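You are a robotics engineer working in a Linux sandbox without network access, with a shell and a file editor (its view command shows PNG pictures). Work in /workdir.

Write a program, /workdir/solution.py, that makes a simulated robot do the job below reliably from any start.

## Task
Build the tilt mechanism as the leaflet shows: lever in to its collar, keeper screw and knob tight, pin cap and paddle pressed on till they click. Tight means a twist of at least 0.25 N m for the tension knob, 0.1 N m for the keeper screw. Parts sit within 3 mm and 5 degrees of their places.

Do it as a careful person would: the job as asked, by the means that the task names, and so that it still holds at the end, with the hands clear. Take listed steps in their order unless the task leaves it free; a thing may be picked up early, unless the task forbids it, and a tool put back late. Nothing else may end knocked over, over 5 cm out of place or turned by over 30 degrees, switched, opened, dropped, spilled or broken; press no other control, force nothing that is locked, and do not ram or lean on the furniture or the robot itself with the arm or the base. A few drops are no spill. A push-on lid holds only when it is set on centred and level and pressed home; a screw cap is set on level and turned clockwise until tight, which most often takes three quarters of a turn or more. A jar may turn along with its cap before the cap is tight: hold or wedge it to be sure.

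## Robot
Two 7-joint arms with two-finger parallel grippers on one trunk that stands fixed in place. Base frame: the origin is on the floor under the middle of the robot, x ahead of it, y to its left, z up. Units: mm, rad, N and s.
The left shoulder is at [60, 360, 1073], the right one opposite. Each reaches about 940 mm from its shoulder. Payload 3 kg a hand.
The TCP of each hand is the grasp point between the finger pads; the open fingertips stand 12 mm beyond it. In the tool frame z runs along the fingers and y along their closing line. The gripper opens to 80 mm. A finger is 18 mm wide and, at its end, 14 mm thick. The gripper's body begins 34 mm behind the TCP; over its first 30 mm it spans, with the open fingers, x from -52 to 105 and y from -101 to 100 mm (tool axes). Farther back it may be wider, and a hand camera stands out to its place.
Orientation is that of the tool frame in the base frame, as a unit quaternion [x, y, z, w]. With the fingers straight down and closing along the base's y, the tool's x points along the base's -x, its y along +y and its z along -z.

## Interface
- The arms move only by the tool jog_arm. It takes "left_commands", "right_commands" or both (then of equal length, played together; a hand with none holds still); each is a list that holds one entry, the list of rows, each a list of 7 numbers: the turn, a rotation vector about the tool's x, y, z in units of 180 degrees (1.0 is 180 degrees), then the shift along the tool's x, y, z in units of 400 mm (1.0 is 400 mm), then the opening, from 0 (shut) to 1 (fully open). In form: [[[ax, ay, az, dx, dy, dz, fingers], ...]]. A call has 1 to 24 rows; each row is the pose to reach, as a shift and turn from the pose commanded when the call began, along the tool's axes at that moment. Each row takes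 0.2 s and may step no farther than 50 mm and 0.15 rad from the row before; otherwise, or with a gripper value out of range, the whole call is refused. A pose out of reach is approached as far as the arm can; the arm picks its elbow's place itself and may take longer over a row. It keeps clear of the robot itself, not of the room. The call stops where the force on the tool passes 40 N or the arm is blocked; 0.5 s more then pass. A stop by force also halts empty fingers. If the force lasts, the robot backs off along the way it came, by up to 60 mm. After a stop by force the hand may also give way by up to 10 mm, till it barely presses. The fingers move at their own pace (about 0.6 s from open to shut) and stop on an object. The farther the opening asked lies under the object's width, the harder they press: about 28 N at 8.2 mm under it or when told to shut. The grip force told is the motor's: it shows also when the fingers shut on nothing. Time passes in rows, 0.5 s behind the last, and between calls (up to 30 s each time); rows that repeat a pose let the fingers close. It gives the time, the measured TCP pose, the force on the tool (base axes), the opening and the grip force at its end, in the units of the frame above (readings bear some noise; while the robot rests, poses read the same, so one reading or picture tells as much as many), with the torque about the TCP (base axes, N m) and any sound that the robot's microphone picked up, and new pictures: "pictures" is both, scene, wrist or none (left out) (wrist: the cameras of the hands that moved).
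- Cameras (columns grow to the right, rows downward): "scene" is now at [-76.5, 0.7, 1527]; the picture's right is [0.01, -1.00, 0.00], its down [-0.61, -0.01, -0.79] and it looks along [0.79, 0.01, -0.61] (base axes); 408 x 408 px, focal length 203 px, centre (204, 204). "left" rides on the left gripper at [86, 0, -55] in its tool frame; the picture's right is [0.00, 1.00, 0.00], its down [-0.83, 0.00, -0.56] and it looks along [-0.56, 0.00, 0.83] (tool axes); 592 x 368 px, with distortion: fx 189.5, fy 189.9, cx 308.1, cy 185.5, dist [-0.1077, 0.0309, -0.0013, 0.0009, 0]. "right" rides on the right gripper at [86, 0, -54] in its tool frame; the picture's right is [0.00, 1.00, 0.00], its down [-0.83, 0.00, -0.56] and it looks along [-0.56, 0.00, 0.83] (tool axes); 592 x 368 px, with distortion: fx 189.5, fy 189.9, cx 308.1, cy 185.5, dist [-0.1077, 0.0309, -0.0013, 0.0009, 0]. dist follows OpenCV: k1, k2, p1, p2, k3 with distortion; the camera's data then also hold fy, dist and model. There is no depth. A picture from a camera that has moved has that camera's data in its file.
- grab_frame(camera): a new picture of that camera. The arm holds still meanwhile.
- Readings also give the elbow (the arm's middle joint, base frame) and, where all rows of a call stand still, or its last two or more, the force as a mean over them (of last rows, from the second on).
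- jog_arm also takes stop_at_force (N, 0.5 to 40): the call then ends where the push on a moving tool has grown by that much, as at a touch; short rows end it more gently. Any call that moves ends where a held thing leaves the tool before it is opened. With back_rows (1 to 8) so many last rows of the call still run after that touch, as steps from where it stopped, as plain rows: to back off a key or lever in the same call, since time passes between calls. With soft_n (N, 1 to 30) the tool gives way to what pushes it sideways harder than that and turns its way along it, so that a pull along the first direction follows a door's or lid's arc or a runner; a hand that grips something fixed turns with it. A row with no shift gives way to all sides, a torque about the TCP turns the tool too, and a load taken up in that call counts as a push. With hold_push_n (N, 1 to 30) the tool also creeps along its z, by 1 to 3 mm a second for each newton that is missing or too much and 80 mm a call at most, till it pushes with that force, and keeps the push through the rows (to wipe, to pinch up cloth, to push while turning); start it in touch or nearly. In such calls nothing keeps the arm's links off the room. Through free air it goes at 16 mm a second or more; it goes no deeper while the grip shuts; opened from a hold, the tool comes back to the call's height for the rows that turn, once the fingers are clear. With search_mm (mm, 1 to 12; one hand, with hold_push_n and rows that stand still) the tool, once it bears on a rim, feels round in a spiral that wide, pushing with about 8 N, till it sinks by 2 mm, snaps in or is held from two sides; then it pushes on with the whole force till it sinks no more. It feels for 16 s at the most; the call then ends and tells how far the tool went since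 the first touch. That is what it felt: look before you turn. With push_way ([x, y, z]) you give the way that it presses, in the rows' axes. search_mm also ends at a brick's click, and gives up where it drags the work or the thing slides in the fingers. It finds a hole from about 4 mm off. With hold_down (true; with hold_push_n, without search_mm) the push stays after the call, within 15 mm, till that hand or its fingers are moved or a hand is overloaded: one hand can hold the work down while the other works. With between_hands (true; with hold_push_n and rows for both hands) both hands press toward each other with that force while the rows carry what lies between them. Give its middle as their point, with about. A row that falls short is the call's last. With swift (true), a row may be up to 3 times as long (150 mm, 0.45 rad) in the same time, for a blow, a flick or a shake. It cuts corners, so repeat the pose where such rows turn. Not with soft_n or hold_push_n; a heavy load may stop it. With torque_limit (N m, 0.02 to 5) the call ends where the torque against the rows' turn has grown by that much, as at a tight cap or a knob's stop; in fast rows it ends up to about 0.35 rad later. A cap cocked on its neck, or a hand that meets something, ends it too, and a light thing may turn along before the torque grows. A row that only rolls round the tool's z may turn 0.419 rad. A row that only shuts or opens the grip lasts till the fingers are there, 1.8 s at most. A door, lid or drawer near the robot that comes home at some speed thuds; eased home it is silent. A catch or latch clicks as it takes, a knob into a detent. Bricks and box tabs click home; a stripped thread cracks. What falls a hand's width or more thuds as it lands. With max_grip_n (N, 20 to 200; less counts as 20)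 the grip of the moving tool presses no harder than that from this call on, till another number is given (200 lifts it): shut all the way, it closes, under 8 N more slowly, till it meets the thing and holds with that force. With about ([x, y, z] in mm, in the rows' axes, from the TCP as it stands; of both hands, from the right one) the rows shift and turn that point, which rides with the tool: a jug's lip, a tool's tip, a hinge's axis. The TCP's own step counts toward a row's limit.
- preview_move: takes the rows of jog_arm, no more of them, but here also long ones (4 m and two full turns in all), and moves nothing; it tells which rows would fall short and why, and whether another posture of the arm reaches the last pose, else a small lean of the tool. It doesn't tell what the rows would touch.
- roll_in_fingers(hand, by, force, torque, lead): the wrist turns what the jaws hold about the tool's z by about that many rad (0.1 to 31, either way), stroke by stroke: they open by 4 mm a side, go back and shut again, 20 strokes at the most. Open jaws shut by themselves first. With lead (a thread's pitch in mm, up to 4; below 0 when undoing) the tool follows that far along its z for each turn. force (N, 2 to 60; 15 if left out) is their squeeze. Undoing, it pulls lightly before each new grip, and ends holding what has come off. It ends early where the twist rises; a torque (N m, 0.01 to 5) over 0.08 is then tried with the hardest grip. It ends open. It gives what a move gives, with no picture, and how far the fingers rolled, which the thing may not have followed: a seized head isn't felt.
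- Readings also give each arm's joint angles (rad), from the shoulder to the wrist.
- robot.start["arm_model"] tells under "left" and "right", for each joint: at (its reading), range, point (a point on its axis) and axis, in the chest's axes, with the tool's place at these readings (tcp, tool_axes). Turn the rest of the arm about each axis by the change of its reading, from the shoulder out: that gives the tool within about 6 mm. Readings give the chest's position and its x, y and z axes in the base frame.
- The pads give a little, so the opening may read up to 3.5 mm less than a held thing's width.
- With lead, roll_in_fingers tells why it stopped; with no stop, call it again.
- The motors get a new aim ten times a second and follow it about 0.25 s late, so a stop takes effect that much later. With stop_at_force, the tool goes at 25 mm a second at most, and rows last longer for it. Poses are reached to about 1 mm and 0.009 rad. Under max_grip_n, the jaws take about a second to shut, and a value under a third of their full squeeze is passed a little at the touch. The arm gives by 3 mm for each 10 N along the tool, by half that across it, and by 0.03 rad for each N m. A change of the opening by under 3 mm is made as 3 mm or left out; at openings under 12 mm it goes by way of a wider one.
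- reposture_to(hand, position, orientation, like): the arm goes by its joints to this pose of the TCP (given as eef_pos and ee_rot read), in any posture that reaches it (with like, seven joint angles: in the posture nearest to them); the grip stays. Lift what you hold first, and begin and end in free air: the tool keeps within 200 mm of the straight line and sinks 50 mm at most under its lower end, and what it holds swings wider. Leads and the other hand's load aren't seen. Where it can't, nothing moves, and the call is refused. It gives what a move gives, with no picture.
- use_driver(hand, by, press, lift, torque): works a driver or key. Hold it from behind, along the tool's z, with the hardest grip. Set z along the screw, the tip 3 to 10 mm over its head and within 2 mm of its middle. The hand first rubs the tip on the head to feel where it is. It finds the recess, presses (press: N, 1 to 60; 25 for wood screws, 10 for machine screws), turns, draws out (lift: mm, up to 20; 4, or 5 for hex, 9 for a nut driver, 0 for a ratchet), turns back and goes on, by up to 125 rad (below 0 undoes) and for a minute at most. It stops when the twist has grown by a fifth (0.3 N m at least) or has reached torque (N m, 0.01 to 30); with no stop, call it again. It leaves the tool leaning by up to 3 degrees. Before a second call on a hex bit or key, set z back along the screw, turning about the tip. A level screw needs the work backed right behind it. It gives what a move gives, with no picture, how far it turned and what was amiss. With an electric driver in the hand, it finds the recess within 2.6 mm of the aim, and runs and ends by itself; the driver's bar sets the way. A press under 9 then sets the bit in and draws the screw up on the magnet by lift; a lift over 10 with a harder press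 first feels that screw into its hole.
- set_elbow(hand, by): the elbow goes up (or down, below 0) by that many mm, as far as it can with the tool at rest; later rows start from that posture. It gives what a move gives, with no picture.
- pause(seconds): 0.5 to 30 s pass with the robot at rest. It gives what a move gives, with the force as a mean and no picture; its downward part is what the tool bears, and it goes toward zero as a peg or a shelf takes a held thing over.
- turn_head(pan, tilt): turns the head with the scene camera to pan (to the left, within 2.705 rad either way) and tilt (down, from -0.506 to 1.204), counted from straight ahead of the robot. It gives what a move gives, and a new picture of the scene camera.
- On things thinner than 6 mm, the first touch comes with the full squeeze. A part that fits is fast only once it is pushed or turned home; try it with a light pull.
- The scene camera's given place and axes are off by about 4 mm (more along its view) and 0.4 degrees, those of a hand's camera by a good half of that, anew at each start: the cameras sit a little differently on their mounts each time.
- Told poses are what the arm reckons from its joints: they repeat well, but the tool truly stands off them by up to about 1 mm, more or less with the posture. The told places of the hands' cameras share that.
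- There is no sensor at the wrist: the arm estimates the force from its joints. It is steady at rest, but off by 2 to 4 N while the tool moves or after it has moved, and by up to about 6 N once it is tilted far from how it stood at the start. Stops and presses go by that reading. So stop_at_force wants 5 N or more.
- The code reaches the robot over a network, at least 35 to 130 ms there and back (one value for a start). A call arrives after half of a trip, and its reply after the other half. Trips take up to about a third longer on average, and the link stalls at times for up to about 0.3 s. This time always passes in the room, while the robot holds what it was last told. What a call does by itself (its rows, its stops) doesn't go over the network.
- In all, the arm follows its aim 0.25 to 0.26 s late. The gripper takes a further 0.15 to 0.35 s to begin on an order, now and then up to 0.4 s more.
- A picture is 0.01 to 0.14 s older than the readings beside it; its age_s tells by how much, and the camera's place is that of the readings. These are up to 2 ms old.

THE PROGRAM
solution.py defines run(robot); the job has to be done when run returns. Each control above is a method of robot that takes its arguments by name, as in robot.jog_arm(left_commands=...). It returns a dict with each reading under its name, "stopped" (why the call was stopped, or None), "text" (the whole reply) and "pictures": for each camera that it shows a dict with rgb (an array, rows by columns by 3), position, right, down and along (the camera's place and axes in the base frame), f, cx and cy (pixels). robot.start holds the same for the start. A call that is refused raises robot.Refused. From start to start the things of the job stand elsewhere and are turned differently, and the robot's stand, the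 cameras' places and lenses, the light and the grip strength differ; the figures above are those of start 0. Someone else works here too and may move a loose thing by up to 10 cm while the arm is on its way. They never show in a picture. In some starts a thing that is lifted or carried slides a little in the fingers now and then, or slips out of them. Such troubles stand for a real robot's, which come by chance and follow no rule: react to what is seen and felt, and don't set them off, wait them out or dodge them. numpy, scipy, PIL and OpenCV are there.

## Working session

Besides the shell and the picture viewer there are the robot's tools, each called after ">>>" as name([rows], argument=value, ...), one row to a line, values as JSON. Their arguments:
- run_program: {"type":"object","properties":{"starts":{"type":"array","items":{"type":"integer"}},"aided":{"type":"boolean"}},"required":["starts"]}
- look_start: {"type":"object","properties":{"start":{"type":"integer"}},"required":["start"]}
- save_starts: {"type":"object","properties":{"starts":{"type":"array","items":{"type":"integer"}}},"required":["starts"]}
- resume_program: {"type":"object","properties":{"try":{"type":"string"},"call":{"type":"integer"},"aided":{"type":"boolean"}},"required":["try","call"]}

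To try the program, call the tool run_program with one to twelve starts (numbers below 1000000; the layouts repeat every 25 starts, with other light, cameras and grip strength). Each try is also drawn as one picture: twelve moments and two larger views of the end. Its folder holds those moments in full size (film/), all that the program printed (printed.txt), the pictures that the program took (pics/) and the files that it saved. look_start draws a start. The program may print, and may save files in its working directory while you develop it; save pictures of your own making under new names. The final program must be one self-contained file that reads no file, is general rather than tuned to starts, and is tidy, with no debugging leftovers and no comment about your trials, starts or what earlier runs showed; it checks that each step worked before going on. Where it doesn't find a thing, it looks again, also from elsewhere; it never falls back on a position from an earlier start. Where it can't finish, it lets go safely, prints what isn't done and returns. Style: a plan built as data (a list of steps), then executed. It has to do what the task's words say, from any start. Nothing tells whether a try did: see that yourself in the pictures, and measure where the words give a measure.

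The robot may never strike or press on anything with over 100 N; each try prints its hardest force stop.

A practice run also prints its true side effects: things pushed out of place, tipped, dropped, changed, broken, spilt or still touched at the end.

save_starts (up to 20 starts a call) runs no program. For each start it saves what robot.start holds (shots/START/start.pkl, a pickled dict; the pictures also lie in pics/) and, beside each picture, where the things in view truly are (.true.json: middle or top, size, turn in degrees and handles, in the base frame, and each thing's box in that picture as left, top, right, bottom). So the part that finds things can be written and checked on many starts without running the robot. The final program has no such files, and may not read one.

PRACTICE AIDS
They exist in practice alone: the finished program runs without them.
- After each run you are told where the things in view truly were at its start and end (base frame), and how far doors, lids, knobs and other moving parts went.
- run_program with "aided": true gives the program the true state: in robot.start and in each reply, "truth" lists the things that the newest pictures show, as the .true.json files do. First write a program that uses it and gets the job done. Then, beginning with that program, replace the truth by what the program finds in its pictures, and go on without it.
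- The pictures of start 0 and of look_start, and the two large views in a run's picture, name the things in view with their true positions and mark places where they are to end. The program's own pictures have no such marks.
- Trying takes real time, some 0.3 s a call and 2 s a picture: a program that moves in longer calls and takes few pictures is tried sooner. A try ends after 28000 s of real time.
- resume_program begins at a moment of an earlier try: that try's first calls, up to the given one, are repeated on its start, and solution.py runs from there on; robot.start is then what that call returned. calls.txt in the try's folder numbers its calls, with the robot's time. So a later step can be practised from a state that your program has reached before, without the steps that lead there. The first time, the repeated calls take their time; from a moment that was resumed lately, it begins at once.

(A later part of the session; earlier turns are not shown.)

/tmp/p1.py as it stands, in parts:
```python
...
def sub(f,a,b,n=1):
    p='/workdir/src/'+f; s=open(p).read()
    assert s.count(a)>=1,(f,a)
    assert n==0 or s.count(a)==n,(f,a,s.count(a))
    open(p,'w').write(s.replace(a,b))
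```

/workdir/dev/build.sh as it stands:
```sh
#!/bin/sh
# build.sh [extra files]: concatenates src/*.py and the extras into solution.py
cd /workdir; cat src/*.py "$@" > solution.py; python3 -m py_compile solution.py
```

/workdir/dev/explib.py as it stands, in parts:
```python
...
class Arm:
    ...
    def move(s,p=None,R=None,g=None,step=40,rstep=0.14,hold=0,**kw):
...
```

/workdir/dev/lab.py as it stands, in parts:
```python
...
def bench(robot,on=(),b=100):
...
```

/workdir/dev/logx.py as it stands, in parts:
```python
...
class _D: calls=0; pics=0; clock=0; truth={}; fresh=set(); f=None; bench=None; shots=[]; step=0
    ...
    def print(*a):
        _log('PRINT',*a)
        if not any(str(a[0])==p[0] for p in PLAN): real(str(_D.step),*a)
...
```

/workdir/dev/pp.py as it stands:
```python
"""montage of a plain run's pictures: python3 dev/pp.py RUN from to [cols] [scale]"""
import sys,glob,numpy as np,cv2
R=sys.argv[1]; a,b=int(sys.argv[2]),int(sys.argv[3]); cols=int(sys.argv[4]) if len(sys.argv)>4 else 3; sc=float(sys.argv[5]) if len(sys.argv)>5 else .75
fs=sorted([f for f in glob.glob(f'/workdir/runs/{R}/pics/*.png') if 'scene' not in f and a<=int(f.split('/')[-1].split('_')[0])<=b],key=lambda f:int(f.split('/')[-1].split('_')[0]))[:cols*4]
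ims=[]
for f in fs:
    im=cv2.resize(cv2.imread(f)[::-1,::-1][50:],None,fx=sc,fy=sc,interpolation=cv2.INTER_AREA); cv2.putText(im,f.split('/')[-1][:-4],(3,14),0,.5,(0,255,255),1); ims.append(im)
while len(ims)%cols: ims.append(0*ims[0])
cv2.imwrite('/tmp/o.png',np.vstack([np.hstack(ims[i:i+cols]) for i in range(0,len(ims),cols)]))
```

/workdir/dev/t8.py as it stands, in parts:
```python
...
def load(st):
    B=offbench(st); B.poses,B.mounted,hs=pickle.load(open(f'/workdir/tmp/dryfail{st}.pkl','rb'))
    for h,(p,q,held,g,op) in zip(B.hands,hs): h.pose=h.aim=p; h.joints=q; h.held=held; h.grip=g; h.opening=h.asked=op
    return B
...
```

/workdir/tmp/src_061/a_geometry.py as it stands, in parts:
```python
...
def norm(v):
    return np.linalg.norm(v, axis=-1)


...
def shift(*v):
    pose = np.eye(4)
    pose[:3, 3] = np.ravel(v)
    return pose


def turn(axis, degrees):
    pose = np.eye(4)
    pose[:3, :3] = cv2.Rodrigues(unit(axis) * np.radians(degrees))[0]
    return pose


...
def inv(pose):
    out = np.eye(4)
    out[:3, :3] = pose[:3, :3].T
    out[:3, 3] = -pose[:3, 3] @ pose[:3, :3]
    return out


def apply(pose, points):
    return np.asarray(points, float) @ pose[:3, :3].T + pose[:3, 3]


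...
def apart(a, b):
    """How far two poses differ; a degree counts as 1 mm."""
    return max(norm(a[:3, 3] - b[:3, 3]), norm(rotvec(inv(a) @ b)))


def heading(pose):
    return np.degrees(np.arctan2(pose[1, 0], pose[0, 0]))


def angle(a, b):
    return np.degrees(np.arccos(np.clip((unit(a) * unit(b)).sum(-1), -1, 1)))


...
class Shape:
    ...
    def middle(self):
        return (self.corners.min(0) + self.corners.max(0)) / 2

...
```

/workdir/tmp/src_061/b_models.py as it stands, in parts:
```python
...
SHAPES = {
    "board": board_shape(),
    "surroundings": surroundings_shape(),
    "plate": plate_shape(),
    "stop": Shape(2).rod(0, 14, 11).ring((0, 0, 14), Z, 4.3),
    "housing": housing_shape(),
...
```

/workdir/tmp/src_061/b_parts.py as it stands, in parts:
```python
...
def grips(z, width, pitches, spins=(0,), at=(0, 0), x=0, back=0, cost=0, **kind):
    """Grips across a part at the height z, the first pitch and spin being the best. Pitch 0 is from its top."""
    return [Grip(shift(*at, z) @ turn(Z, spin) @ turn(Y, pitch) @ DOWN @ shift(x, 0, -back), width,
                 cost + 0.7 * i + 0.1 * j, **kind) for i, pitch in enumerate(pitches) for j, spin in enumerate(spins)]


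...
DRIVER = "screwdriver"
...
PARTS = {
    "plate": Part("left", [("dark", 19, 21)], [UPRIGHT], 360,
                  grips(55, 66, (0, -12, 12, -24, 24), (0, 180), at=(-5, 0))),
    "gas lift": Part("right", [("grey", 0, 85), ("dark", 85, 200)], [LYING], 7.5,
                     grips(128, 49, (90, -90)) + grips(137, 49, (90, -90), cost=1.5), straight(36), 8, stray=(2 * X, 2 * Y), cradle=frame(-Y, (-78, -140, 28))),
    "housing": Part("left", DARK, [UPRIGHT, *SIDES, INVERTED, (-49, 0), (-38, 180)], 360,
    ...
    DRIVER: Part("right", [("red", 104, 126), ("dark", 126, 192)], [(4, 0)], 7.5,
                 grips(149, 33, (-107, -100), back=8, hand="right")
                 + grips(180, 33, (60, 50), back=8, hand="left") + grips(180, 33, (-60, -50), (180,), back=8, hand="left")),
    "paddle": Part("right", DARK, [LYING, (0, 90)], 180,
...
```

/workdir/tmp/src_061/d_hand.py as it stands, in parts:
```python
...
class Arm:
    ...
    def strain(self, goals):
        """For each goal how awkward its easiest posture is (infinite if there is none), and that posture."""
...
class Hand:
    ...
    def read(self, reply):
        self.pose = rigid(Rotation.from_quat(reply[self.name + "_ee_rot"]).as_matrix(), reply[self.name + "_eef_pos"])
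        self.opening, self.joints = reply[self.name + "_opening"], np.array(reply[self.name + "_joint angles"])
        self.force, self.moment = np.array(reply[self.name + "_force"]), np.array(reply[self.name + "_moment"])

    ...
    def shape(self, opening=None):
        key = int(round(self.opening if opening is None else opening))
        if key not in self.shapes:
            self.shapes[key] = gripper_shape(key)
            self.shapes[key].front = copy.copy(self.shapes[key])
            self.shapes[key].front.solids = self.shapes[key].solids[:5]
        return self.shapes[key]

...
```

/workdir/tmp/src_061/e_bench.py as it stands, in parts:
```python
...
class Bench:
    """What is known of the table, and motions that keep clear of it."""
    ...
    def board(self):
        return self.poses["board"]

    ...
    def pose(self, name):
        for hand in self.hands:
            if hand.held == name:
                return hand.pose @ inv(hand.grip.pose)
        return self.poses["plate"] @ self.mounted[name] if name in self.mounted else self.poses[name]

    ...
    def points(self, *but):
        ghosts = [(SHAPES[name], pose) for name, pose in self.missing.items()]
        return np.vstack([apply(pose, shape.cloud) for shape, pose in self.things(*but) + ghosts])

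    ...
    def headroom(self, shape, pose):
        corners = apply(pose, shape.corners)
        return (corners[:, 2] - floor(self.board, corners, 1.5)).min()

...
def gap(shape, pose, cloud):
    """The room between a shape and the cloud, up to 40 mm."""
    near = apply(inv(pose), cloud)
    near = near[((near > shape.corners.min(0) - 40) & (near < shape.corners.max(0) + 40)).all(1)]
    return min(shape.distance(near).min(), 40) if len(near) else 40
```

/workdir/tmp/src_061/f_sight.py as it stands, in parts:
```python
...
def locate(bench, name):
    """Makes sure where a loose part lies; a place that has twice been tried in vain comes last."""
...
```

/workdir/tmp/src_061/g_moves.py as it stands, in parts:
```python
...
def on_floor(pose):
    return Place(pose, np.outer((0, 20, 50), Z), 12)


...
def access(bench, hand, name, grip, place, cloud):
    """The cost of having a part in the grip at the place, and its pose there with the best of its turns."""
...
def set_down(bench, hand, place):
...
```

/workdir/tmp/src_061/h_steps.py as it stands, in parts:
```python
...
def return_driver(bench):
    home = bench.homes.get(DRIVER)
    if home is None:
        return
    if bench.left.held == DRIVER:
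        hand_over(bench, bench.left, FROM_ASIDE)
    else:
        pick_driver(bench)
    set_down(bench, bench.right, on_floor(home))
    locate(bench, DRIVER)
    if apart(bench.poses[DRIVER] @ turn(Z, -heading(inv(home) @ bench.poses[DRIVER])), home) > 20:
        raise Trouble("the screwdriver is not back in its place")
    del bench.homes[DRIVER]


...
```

View /tmp/o.png

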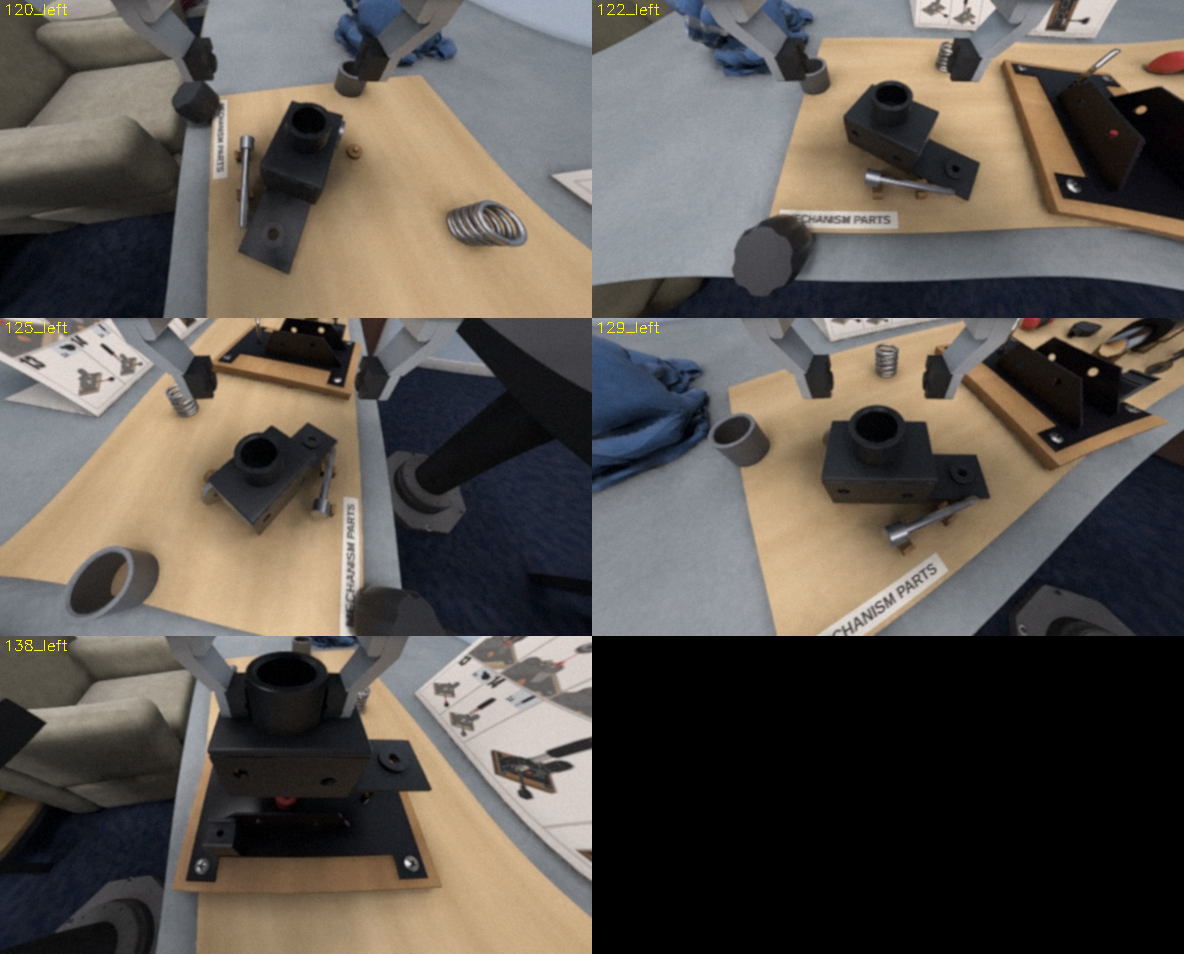

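```bash
cd /workdir && python3 dev/pp.py 061_start20 150 161 2 1
```

```text
(no output)
```

View /tmp/o.png

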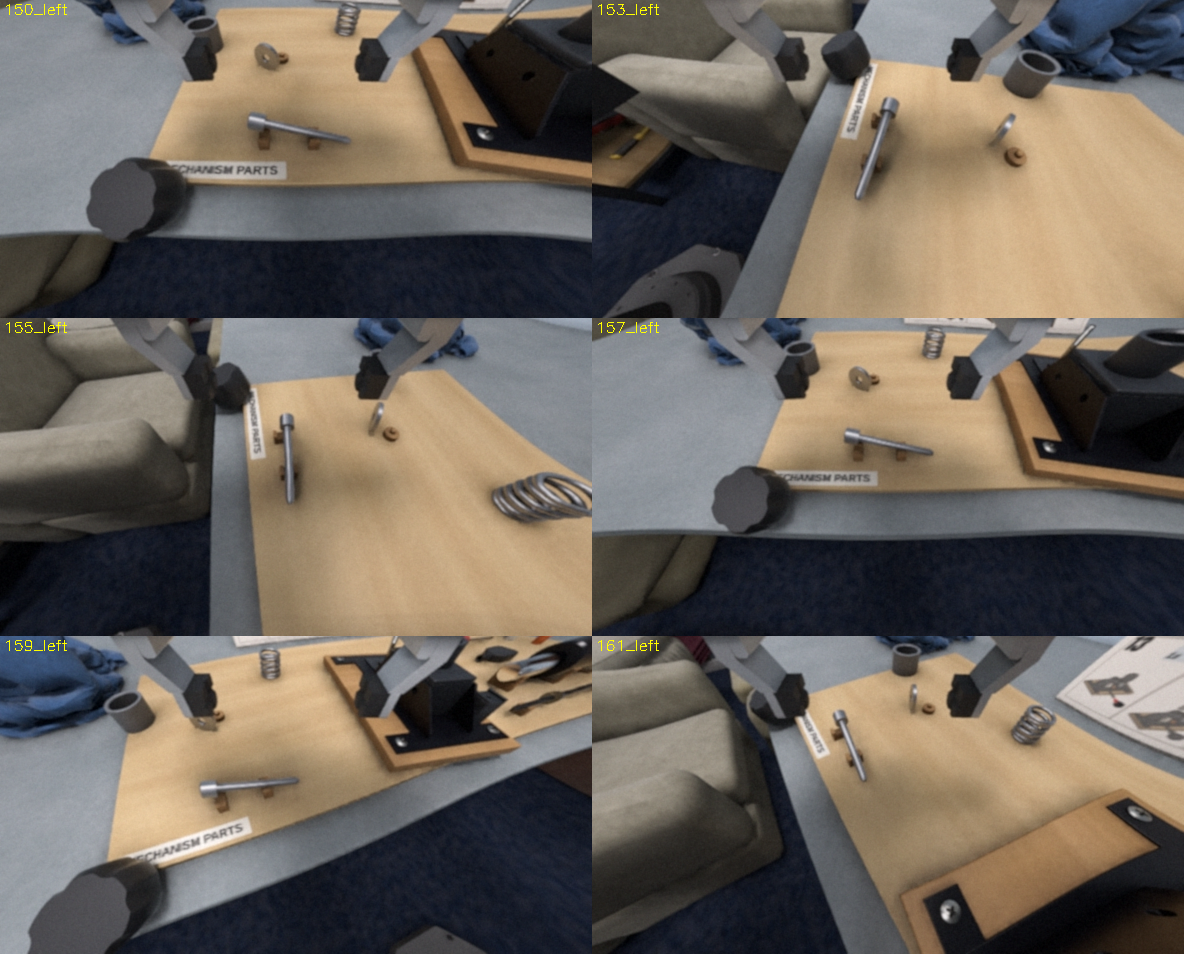

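```bash
cd /workdir && export OMP_NUM_THREADS=1 && cat dev/base.py && cat > /tmp/a.py <<'E'
exec(open('/workdir/dev/ls.py').read())
class Rb: start=pickle.load(open('/workdir/shots/23/start.pkl','rb'))
B=Bench(Rb); B.poses,B.mounted,hs=pickle.load(open('/workdir/tmp/dryfail23.pkl','rb'))
for h,(p,j,held,g,o) in zip(B.hands,hs): h.pose=h.aim=p; h.joints=j; h.opening=o
print(B.board[:3,3], B.middle(DRIVER), B.poses[DRIVER][:3,2])
cloud=B.points(DRIVER); h=B.right
for pitch in (-107,-100,-90):
  g=grips(149,33,(pitch,),back=8)[0]
  for k,spin in enumerate(PARTS[DRIVER].turns):
    t=B.poses[DRIVER]@spin@g.pose
    if t[2,2]>-.6: continue
    sh=h.shape(45); st=h.arm.strain([t,shift(0,0,50)@t])[0]
    print(pitch,k,t[:3,2].round(2),'head %.1f'%B.headroom(sh,t),'strain',st.round(1),{n:round(gap(sh,t,apply(B.pose(n),SHAPES[n].cloud)),1) for n in ('surroundings','paddle','plate','gas lift')})
E
python3 /tmp/a.py
```

```text
"""offline helpers: exec(open('dev/base.py').read())"""
import glob,json,pickle,os,re,time,sys
exec(''.join(open(f).read() for f in sorted(glob.glob('/workdir/src/*.py'))))
np.set_printoptions(precision=1,suppress=True,linewidth=170)
NAMES={'mechanism plate':'plate','rubber stop':'stop','rocker housing':'housing','pivot pin':'pin','tension spring':'spring','spring sleeve':'sleeve','spring washer':'washer','height lever':'lever','lever keeper':'keeper','short gas lift':'gas lift','pin cap':'cap','tension knob':'knob','height paddle':'paddle','cross screwdriver':'screwdriver','keeper screw':'screw'}
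def offtruth(st):
    t={}
    for f in glob.glob(f'/workdir/shots/{st}/pics/*.true.json'):
        for x in json.load(open(f))['things']: t[NAMES.get(x['name'],x['name'])]=x
    for f in glob.glob(f'/workdir/runs/026_start{st}/survey.pkl'):
        for d in pickle.load(open(f,'rb')):
            for x in d['truth'] or []: t[NAMES.get(x['name'],x['name'])]=x
    return t
def world(st,seed=0):
    t=offtruth(st); rng=np.random.default_rng(st+100*seed)
    board=shift(t['pin']['centre'][0]+134,t['pin']['centre'][1]-321,749)
    W={'board':board,'surroundings':board}
    for n,x in t.items():
        if n not in PARTS: continue
        c=np.array(x['centre'],float); fl=shift(c[0],c[1],float(floor(board,c)))
        if PARTS[n].cradle is not None: W[n]=board@PARTS[n].cradle
        elif n in('plate','housing'): W[n]=fl@turn(Z,x['yaw']+90)
        elif n=='keeper': W[n]=fl@turn(Z,x['yaw']-90)
        elif n=='paddle': W[n]=fl@turn(Z,x['yaw']-180)@resting(n,*LYING)
        elif n=='screw': W[n]=fl@turn(Z,rng.uniform(0,360))@resting(n,*(INVERTED if x['tilt']>150 else (14,0)))
        elif x['tilt']>5:
            out=unit([beyond(board,c+a)-beyond(board,c) for a in np.eye(3)])
            W[n]=shift(c)@turn(np.cross(Z,out),x['tilt'])@shift(-SHAPES[n].middle)
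        else: W[n]=fl
    W['screwdriver']=board@shift(76,-250,0)@turn(Z,90)@resting('screwdriver',2.3,0)
    W.setdefault('screw',board@shift(38,-440,0)@turn(Z,rng.uniform(0,360))@resting("screw",14,0))
    W.setdefault('washer',board@PARTS['washer'].cradle)
    return W
def sethand(h,p):
    h.pose=h.aim=p; h.joints=h.arm.strain([p])[1][0]
def offbench(st,on=(),seed=0):
    class Rb: start=pickle.load(open(f'/workdir/shots/{st}/start.pkl','rb'))
    B=Bench(Rb); B.poses=world(st,seed)
    if on: B.poses['plate']=B.board@WORK
    for n in on:
        if n!='plate': del B.poses[n]; B.mounted[n]=SEATS[n]
    for h in B.hands: sethand(h,parked(h))
    return B
def why(B,h,tool,op,*but):
    c,q=h.arm.strain([tool]); sh=h.shape(op)
    print('strain',c,q.round(2).tolist(),'wrist',h.arm.links(q)[0][-1],'floor %.1f'%B.headroom(sh,tool),
          {n:round(g,1) for n in [*B.poses,*B.mounted] if n not in but and (g:=gap(sh,tool,apply(B.pose(n),SHAPES[n].cloud)))<15})
[810.  50. 749.] [ 886.  -200.   758.8] [0.  1.  0.1]
-107 0 [ 0.   0.4 -0.9] head 5.6 strain [inf inf] {'surroundings': np.float64(23.7), 'paddle': np.float64(21.4), 'plate': 40, 'gas lift': np.float64(23.6)}
-107 1 [-0.1  0.4 -0.9] head 0.9 strain [inf inf] {'surroundings': np.float64(18.5), 'paddle': np.float64(24.9), 'plate': 40, 'gas lift': np.float64(26.7)}
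-107 2 [-0.2  0.4 -0.9] head -3.6 strain [inf inf] {'surroundings': np.float64(12.3), 'paddle': np.float64(26.2), 'plate': 40, 'gas lift': np.float64(32.7)}
-107 3 [-0.4  0.3 -0.9] head -7.8 strain [inf inf] {'surroundings': np.float64(6.8), 'paddle': np.float64(23.2), 'plate': 40, 'gas lift': 40}
-107 4 [-0.5  0.3 -0.8] head -11.7 strain [inf inf] {'surroundings': np.float64(0.6), 'paddle': np.float64(22.5), 'plate': 40, 'gas lift': 40}
-107 5 [-0.6  0.3 -0.7] head -19.1 strain [inf inf] {'surroundings': np.float64(-11.7), 'paddle': np.float64(27.3), 'plate': 40, 'gas lift': 40}
-107 6 [-0.7  0.3 -0.7] head -41.3 strain [inf inf] {'surroundings': np.float64(-21.7), 'paddle': np.float64(32.6), 'plate': 40, 'gas lift': 40}
-107 42 [ 0.7  0.3 -0.7] head -41.3 strain [0.7 0.6] {'surroundings': 40, 'paddle': np.float64(-21.1), 'plate': 40, 'gas lift': np.float64(-23.8)}
-107 43 [ 0.6  0.3 -0.7] head -28.1 strain [0.4 0.4] {'surroundings': 40, 'paddle': np.float64(-14.8), 'plate': 40, 'gas lift': np.float64(-18.4)}
-107 44 [ 0.5  0.3 -0.8] head -14.3 strain [0.4 0.4] {'surroundings': 40, 'paddle': np.float64(-7.8), 'plate': 40, 'gas lift': np.float64(-6.3)}
-107 45 [ 0.4  0.3 -0.9] head -7.8 strain [0.4 0.4] {'surroundings': 40, 'paddle': np.float64(-2.3), 'plate': 40, 'gas lift': np.float64(4.4)}
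-107 46 [ 0.2  0.4 -0.9] head -3.6 strain [2.  0.7] {'surroundings': np.float64(38.3), 'paddle': np.float64(5.5), 'plate': 40, 'gas lift': np.float64(13.4)}
-107 47 [ 0.1  0.4 -0.9] head 0.9 strain [inf inf] {'surroundings': np.float64(29.9), 'paddle': np.float64(13.8), 'plate': 40, 'gas lift': np.float64(20.0)}
-100 0 [ 0.   0.2 -1. ] head 6.5 strain [inf inf] {'surroundings': np.float64(25.0), 'paddle': np.float64(23.4), 'plate': 40, 'gas lift': np.float64(23.6)}
-100 1 [-0.1  0.2 -1. ] head 1.8 strain [inf inf] {'surroundings': np.float64(18.6), 'paddle': np.float64(25.6), 'plate': 40, 'gas lift': np.float64(27.3)}
-100 2 [-0.2  0.2 -0.9] head -2.7 strain [inf inf] {'surroundings': np.float64(13.2), 'paddle': np.float64(25.2), 'plate': 40, 'gas lift': np.float64(35.2)}
-100 3 [-0.4  0.2 -0.9] head -6.9 strain [inf inf] {'surroundings': np.float64(7.8), 'paddle': np.float64(23.1), 'plate': 40, 'gas lift': 40}
-100 4 [-0.5  0.2 -0.8] head -10.9 strain [inf inf] {'surroundings': np.float64(1.1), 'paddle': np.float64(23.9), 'plate': 40, 'gas lift': 40}
-100 5 [-0.6  0.2 -0.8] head -16.0 strain [inf inf] {'surroundings': np.float64(-11.7), 'paddle': np.float64(27.3), 'plate': 40, 'gas lift': 40}
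-100 6 [-0.7  0.2 -0.7] head -38.5 strain [inf inf] {'surroundings': np.float64(-21.7), 'paddle': np.float64(30.8), 'plate': 40, 'gas lift': 40}
-100 42 [ 0.7  0.2 -0.7] head -38.5 strain [0.4 0.3] {'surroundings': 40, 'paddle': np.float64(-18.9), 'plate': 40, 'gas lift': np.float64(-24.7)}
-100 43 [ 0.6  0.2 -0.8] head -25.0 strain [0.3 0.3] {'surroundings': 40, 'paddle': np.float64(-12.2), 'plate': 40, 'gas lift': np.float64(-18.0)}
-100 44 [ 0.5  0.2 -0.8] head -10.9 strain [0.3 0.3] {'surroundings': 40, 'paddle': np.float64(-5.0), 'plate': 40, 'gas lift': np.float64(-5.9)}
-100 45 [ 0.4  0.2 -0.9] head -6.9 strain [0.4 0.3] {'surroundings': 40, 'paddle': np.float64(3.0), 'plate': 40, 'gas lift': np.float64(4.7)}
-100 46 [ 0.2  0.2 -0.9] head -2.7 strain [2.3 0.7] {'surroundings': np.float64(39.2), 'paddle': np.float64(9.1), 'plate': 40, 'gas lift': np.float64(13.7)}
-100 47 [ 0.1  0.2 -1. ] head 1.8 strain [inf inf] {'surroundings': np.float64(33.2), 'paddle': np.float64(17.9), 'plate': 40, 'gas lift': np.float64(20.1)}
-90 0 [ 0.   0.1 -1. ] head 8.0 strain [inf inf] {'surroundings': np.float64(27.7), 'paddle': np.float64(25.6), 'plate': 40, 'gas lift': np.float64(23.6)}
-90 1 [-0.1  0.1 -1. ] head 3.3 strain [inf inf] {'surroundings': np.float64(21.6), 'paddle': np.float64(25.3), 'plate': 40, 'gas lift': np.float64(29.8)}
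-90 2 [-0.3  0.1 -1. ] head -1.3 strain [inf inf] {'surroundings': np.float64(14.5), 'paddle': np.float64(23.3), 'plate': 40, 'gas lift': 40}
-90 3 [-0.4  0.1 -0.9] head -5.6 strain [inf inf] {'surroundings': np.float64(8.1), 'paddle': np.float64(23.3), 'plate': 40, 'gas lift': 40}
-90 4 [-0.5  0.1 -0.9] head -9.6 strain [inf inf] {'surroundings': np.float64(1.9), 'paddle': np.float64(24.1), 'plate': 40, 'gas lift': 40}
-90 5 [-0.6  0.1 -0.8] head -13.3 strain [inf inf] {'surroundings': np.float64(-11.7), 'paddle': np.float64(28.5), 'plate': 40, 'gas lift': 40}
-90 6 [-0.7  0.1 -0.7] head -26.0 strain [inf inf] {'surroundings': np.float64(-20.9), 'paddle': np.float64(32.4), 'plate': 40, 'gas lift': 40}
-90 7 [-0.8  0.  -0.6] head -48.0 strain [inf inf] {'surroundings': np.float64(-38.2), 'paddle': np.float64(35.1), 'plate': 40, 'gas lift': 40}
-90 41 [ 0.8  0.  -0.6] head -48.0 strain [0.6 0.4] {'surroundings': 40, 'paddle': np.float64(-20.1), 'plate': 40, 'gas lift': np.float64(-13.4)}
-90 42 [ 0.7  0.1 -0.7] head -35.0 strain [0.3 0.2] {'surroundings': 40, 'paddle': np.float64(-17.2), 'plate': 40, 'gas lift': np.float64(-18.5)}
-90 43 [ 0.6  0.1 -0.8] head -21.1 strain [0.2 0.2] {'surroundings': 40, 'paddle': np.float64(-9.4), 'plate': 40, 'gas lift': np.float64(-14.5)}
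-90 44 [ 0.5  0.1 -0.9] head -9.6 strain [0.3 0.2] {'surroundings': 40, 'paddle': np.float64(-1.1), 'plate': 40, 'gas lift': np.float64(-5.3)}
-90 45 [ 0.4  0.1 -0.9] head -5.6 strain [0.4 0.3] {'surroundings': 40, 'paddle': np.float64(7.5), 'plate': 40, 'gas lift': np.float64(5.2)}
-90 46 [ 0.3  0.1 -1. ] head -1.3 strain [inf 1.4] {'surroundings': 40, 'paddle': np.float64(14.5), 'plate': 40, 'gas lift': np.float64(13.9)}
-90 47 [ 0.1  0.1 -1. ] head 3.3 strain [inf inf] {'surroundings': np.float64(35.6), 'paddle': np.float64(22.9), 'plate': 40, 'gas lift': np.float64(20.2)}
```

```bash
cd /workdir && export OMP_NUM_THREADS=1 && python3 - <<'E'
exec(open('/tmp/p1.py').read())
sub('b_parts.py','''                 grips(149, 33, (-107, -100), back=8, hand="right")
''','''                 grips(149, 33, (-107, -100), back=8, hand="right") + grips(149, 33, (-105, -98), back=11, cost=3, play=7, hand="right")
''')
sub('h_steps.py','''    set_down(bench, bench.right, on_floor(home))
    locate(bench, DRIVER)
    if apart(bench.poses[DRIVER] @ turn(Z, -heading(inv(home) @ bench.poses[DRIVER])), home) > 20:
''','''    places = [on_floor(shift(-nearer, 0, up) @ home) for nearer in (0, 8, 16, 24) for up in (0, 4)]  # it may have lain at the edge of reach
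    costs = [access(bench, bench.right, DRIVER, bench.right.move.grip, place, bench.cloud(bench.right))[0] for place in places]
    set_down(bench, bench.right, places[np.argmin(costs + 0.7 * np.arange(len(places)))])
    locate(bench, DRIVER)
    there = bench.poses[DRIVER]
    if norm(bench.middle(DRIVER) - apply(home, SHAPES[DRIVER].middle)) > 38 or angle(there[:3, 2], home[:3, 2]) > 20:
''')
E
python3 dev/dry.py -v 23 2>&1 | tail -12 | cut -c1-200; cat dev/drop.py
```

```text
set the sleeve over the spring                sim   41 cpu  1.7 ['sleeve:l g1 c1.4']
lay the washer on the spring                  sim   36 cpu  1.9 ['washer:l g0 c4.4']
screw the tension knob on tight               sim  202 cpu  1.4 ['knob:l g0 c2.1']
push the lever in to its collar               sim   53 cpu  1.6 ['lever:r g0 c0.7']
set the keeper over the lever                 sim   37 cpu  1.3 ['keeper:r g0 c1.9']
set the keeper screw in its hole              sim   60 cpu  2.1 ['screw:r g0 c1.3']
tighten the keeper screw                      sim  264 cpu  2.3 ['screwdriver:r g3 c6.0']
put the screwdriver back                      sim   43 cpu  1.2 []
press the paddle on                           sim   84 cpu  2.6 ['paddle:r g2 c2.4']
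stand the gas lift in the socket              sim   45 cpu  2.5 ['gas lift:r g0 c0.8']
take the hands away                           sim    4 cpu  0.1 []
23 sim 1238 calls 569 pics 119 cpu 34 short 0 


# ================================================================ DEV: deliberate drops to practise recovery
class _X: rng=None; done=set(); P=0.55; SEED=7
_pick3=pick
def _chance(B,key,p):
    if _X.rng is None: _X.rng=np.random.default_rng(int(abs(B.board[1,3])*1000)+_X.SEED)
    first=key not in _X.done; _X.done.add(key)
    return first and _X.rng.random()<p
def _drop(B,h,high):
    r=_X.rng; name=h.held
    if high:
        top=shift(0,0,max(r.uniform(845,900)-h.aim[2,3],0))@h.aim
        h.feel(top,force=12,step=5)
        d=turn(Z,r.uniform(0,360))[:3,0]; d[0]*=.4
        tilted=about(top,top[:3,3],turn(turn(Z,r.uniform(0,360))[:3,0],r.uniform(0,30)))
        if B.room(h,tilted,B.cloud(h))>12: h.line(tilted)
        end=shift(60*d)@h.aim
        if B.room(h,end,B.cloud(h))<12: end=h.aim
    else: end=h.aim
    rows=[blend(h.aim,end,s) for s in (.25,.5,.75,1)]
    h.rows(rows,[min(h.grip.width+25,80)]*4); h.rows([h.aim]*3); h.fingers(h.grip.squeeze); h.lost=True
    _log('  DROPPED',name,_r(h.pose[:3,3]))
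    raise Trouble('DROP '+name)
def pick(B,m):
    _pick3(B,m)
    if m.name!='plate' and _chance(B,m.name,_X.P): _drop(B,m.hand,True)
_true3=true_up
def true_up(B,h):
    ok=_true3(B,h)
    if _chance(B,'left driver',.5):
        if _X.rng.random()<.5: _drop(B,h,False)
        lay_driver(B,h); raise Trouble('DROP laid')
    return ok
```

```bash
cd /workdir && export OMP_NUM_THREADS=1 && sh dev/build.sh dev/logx.py && cp -r src tmp/src_062
```

```text
(no output)
```

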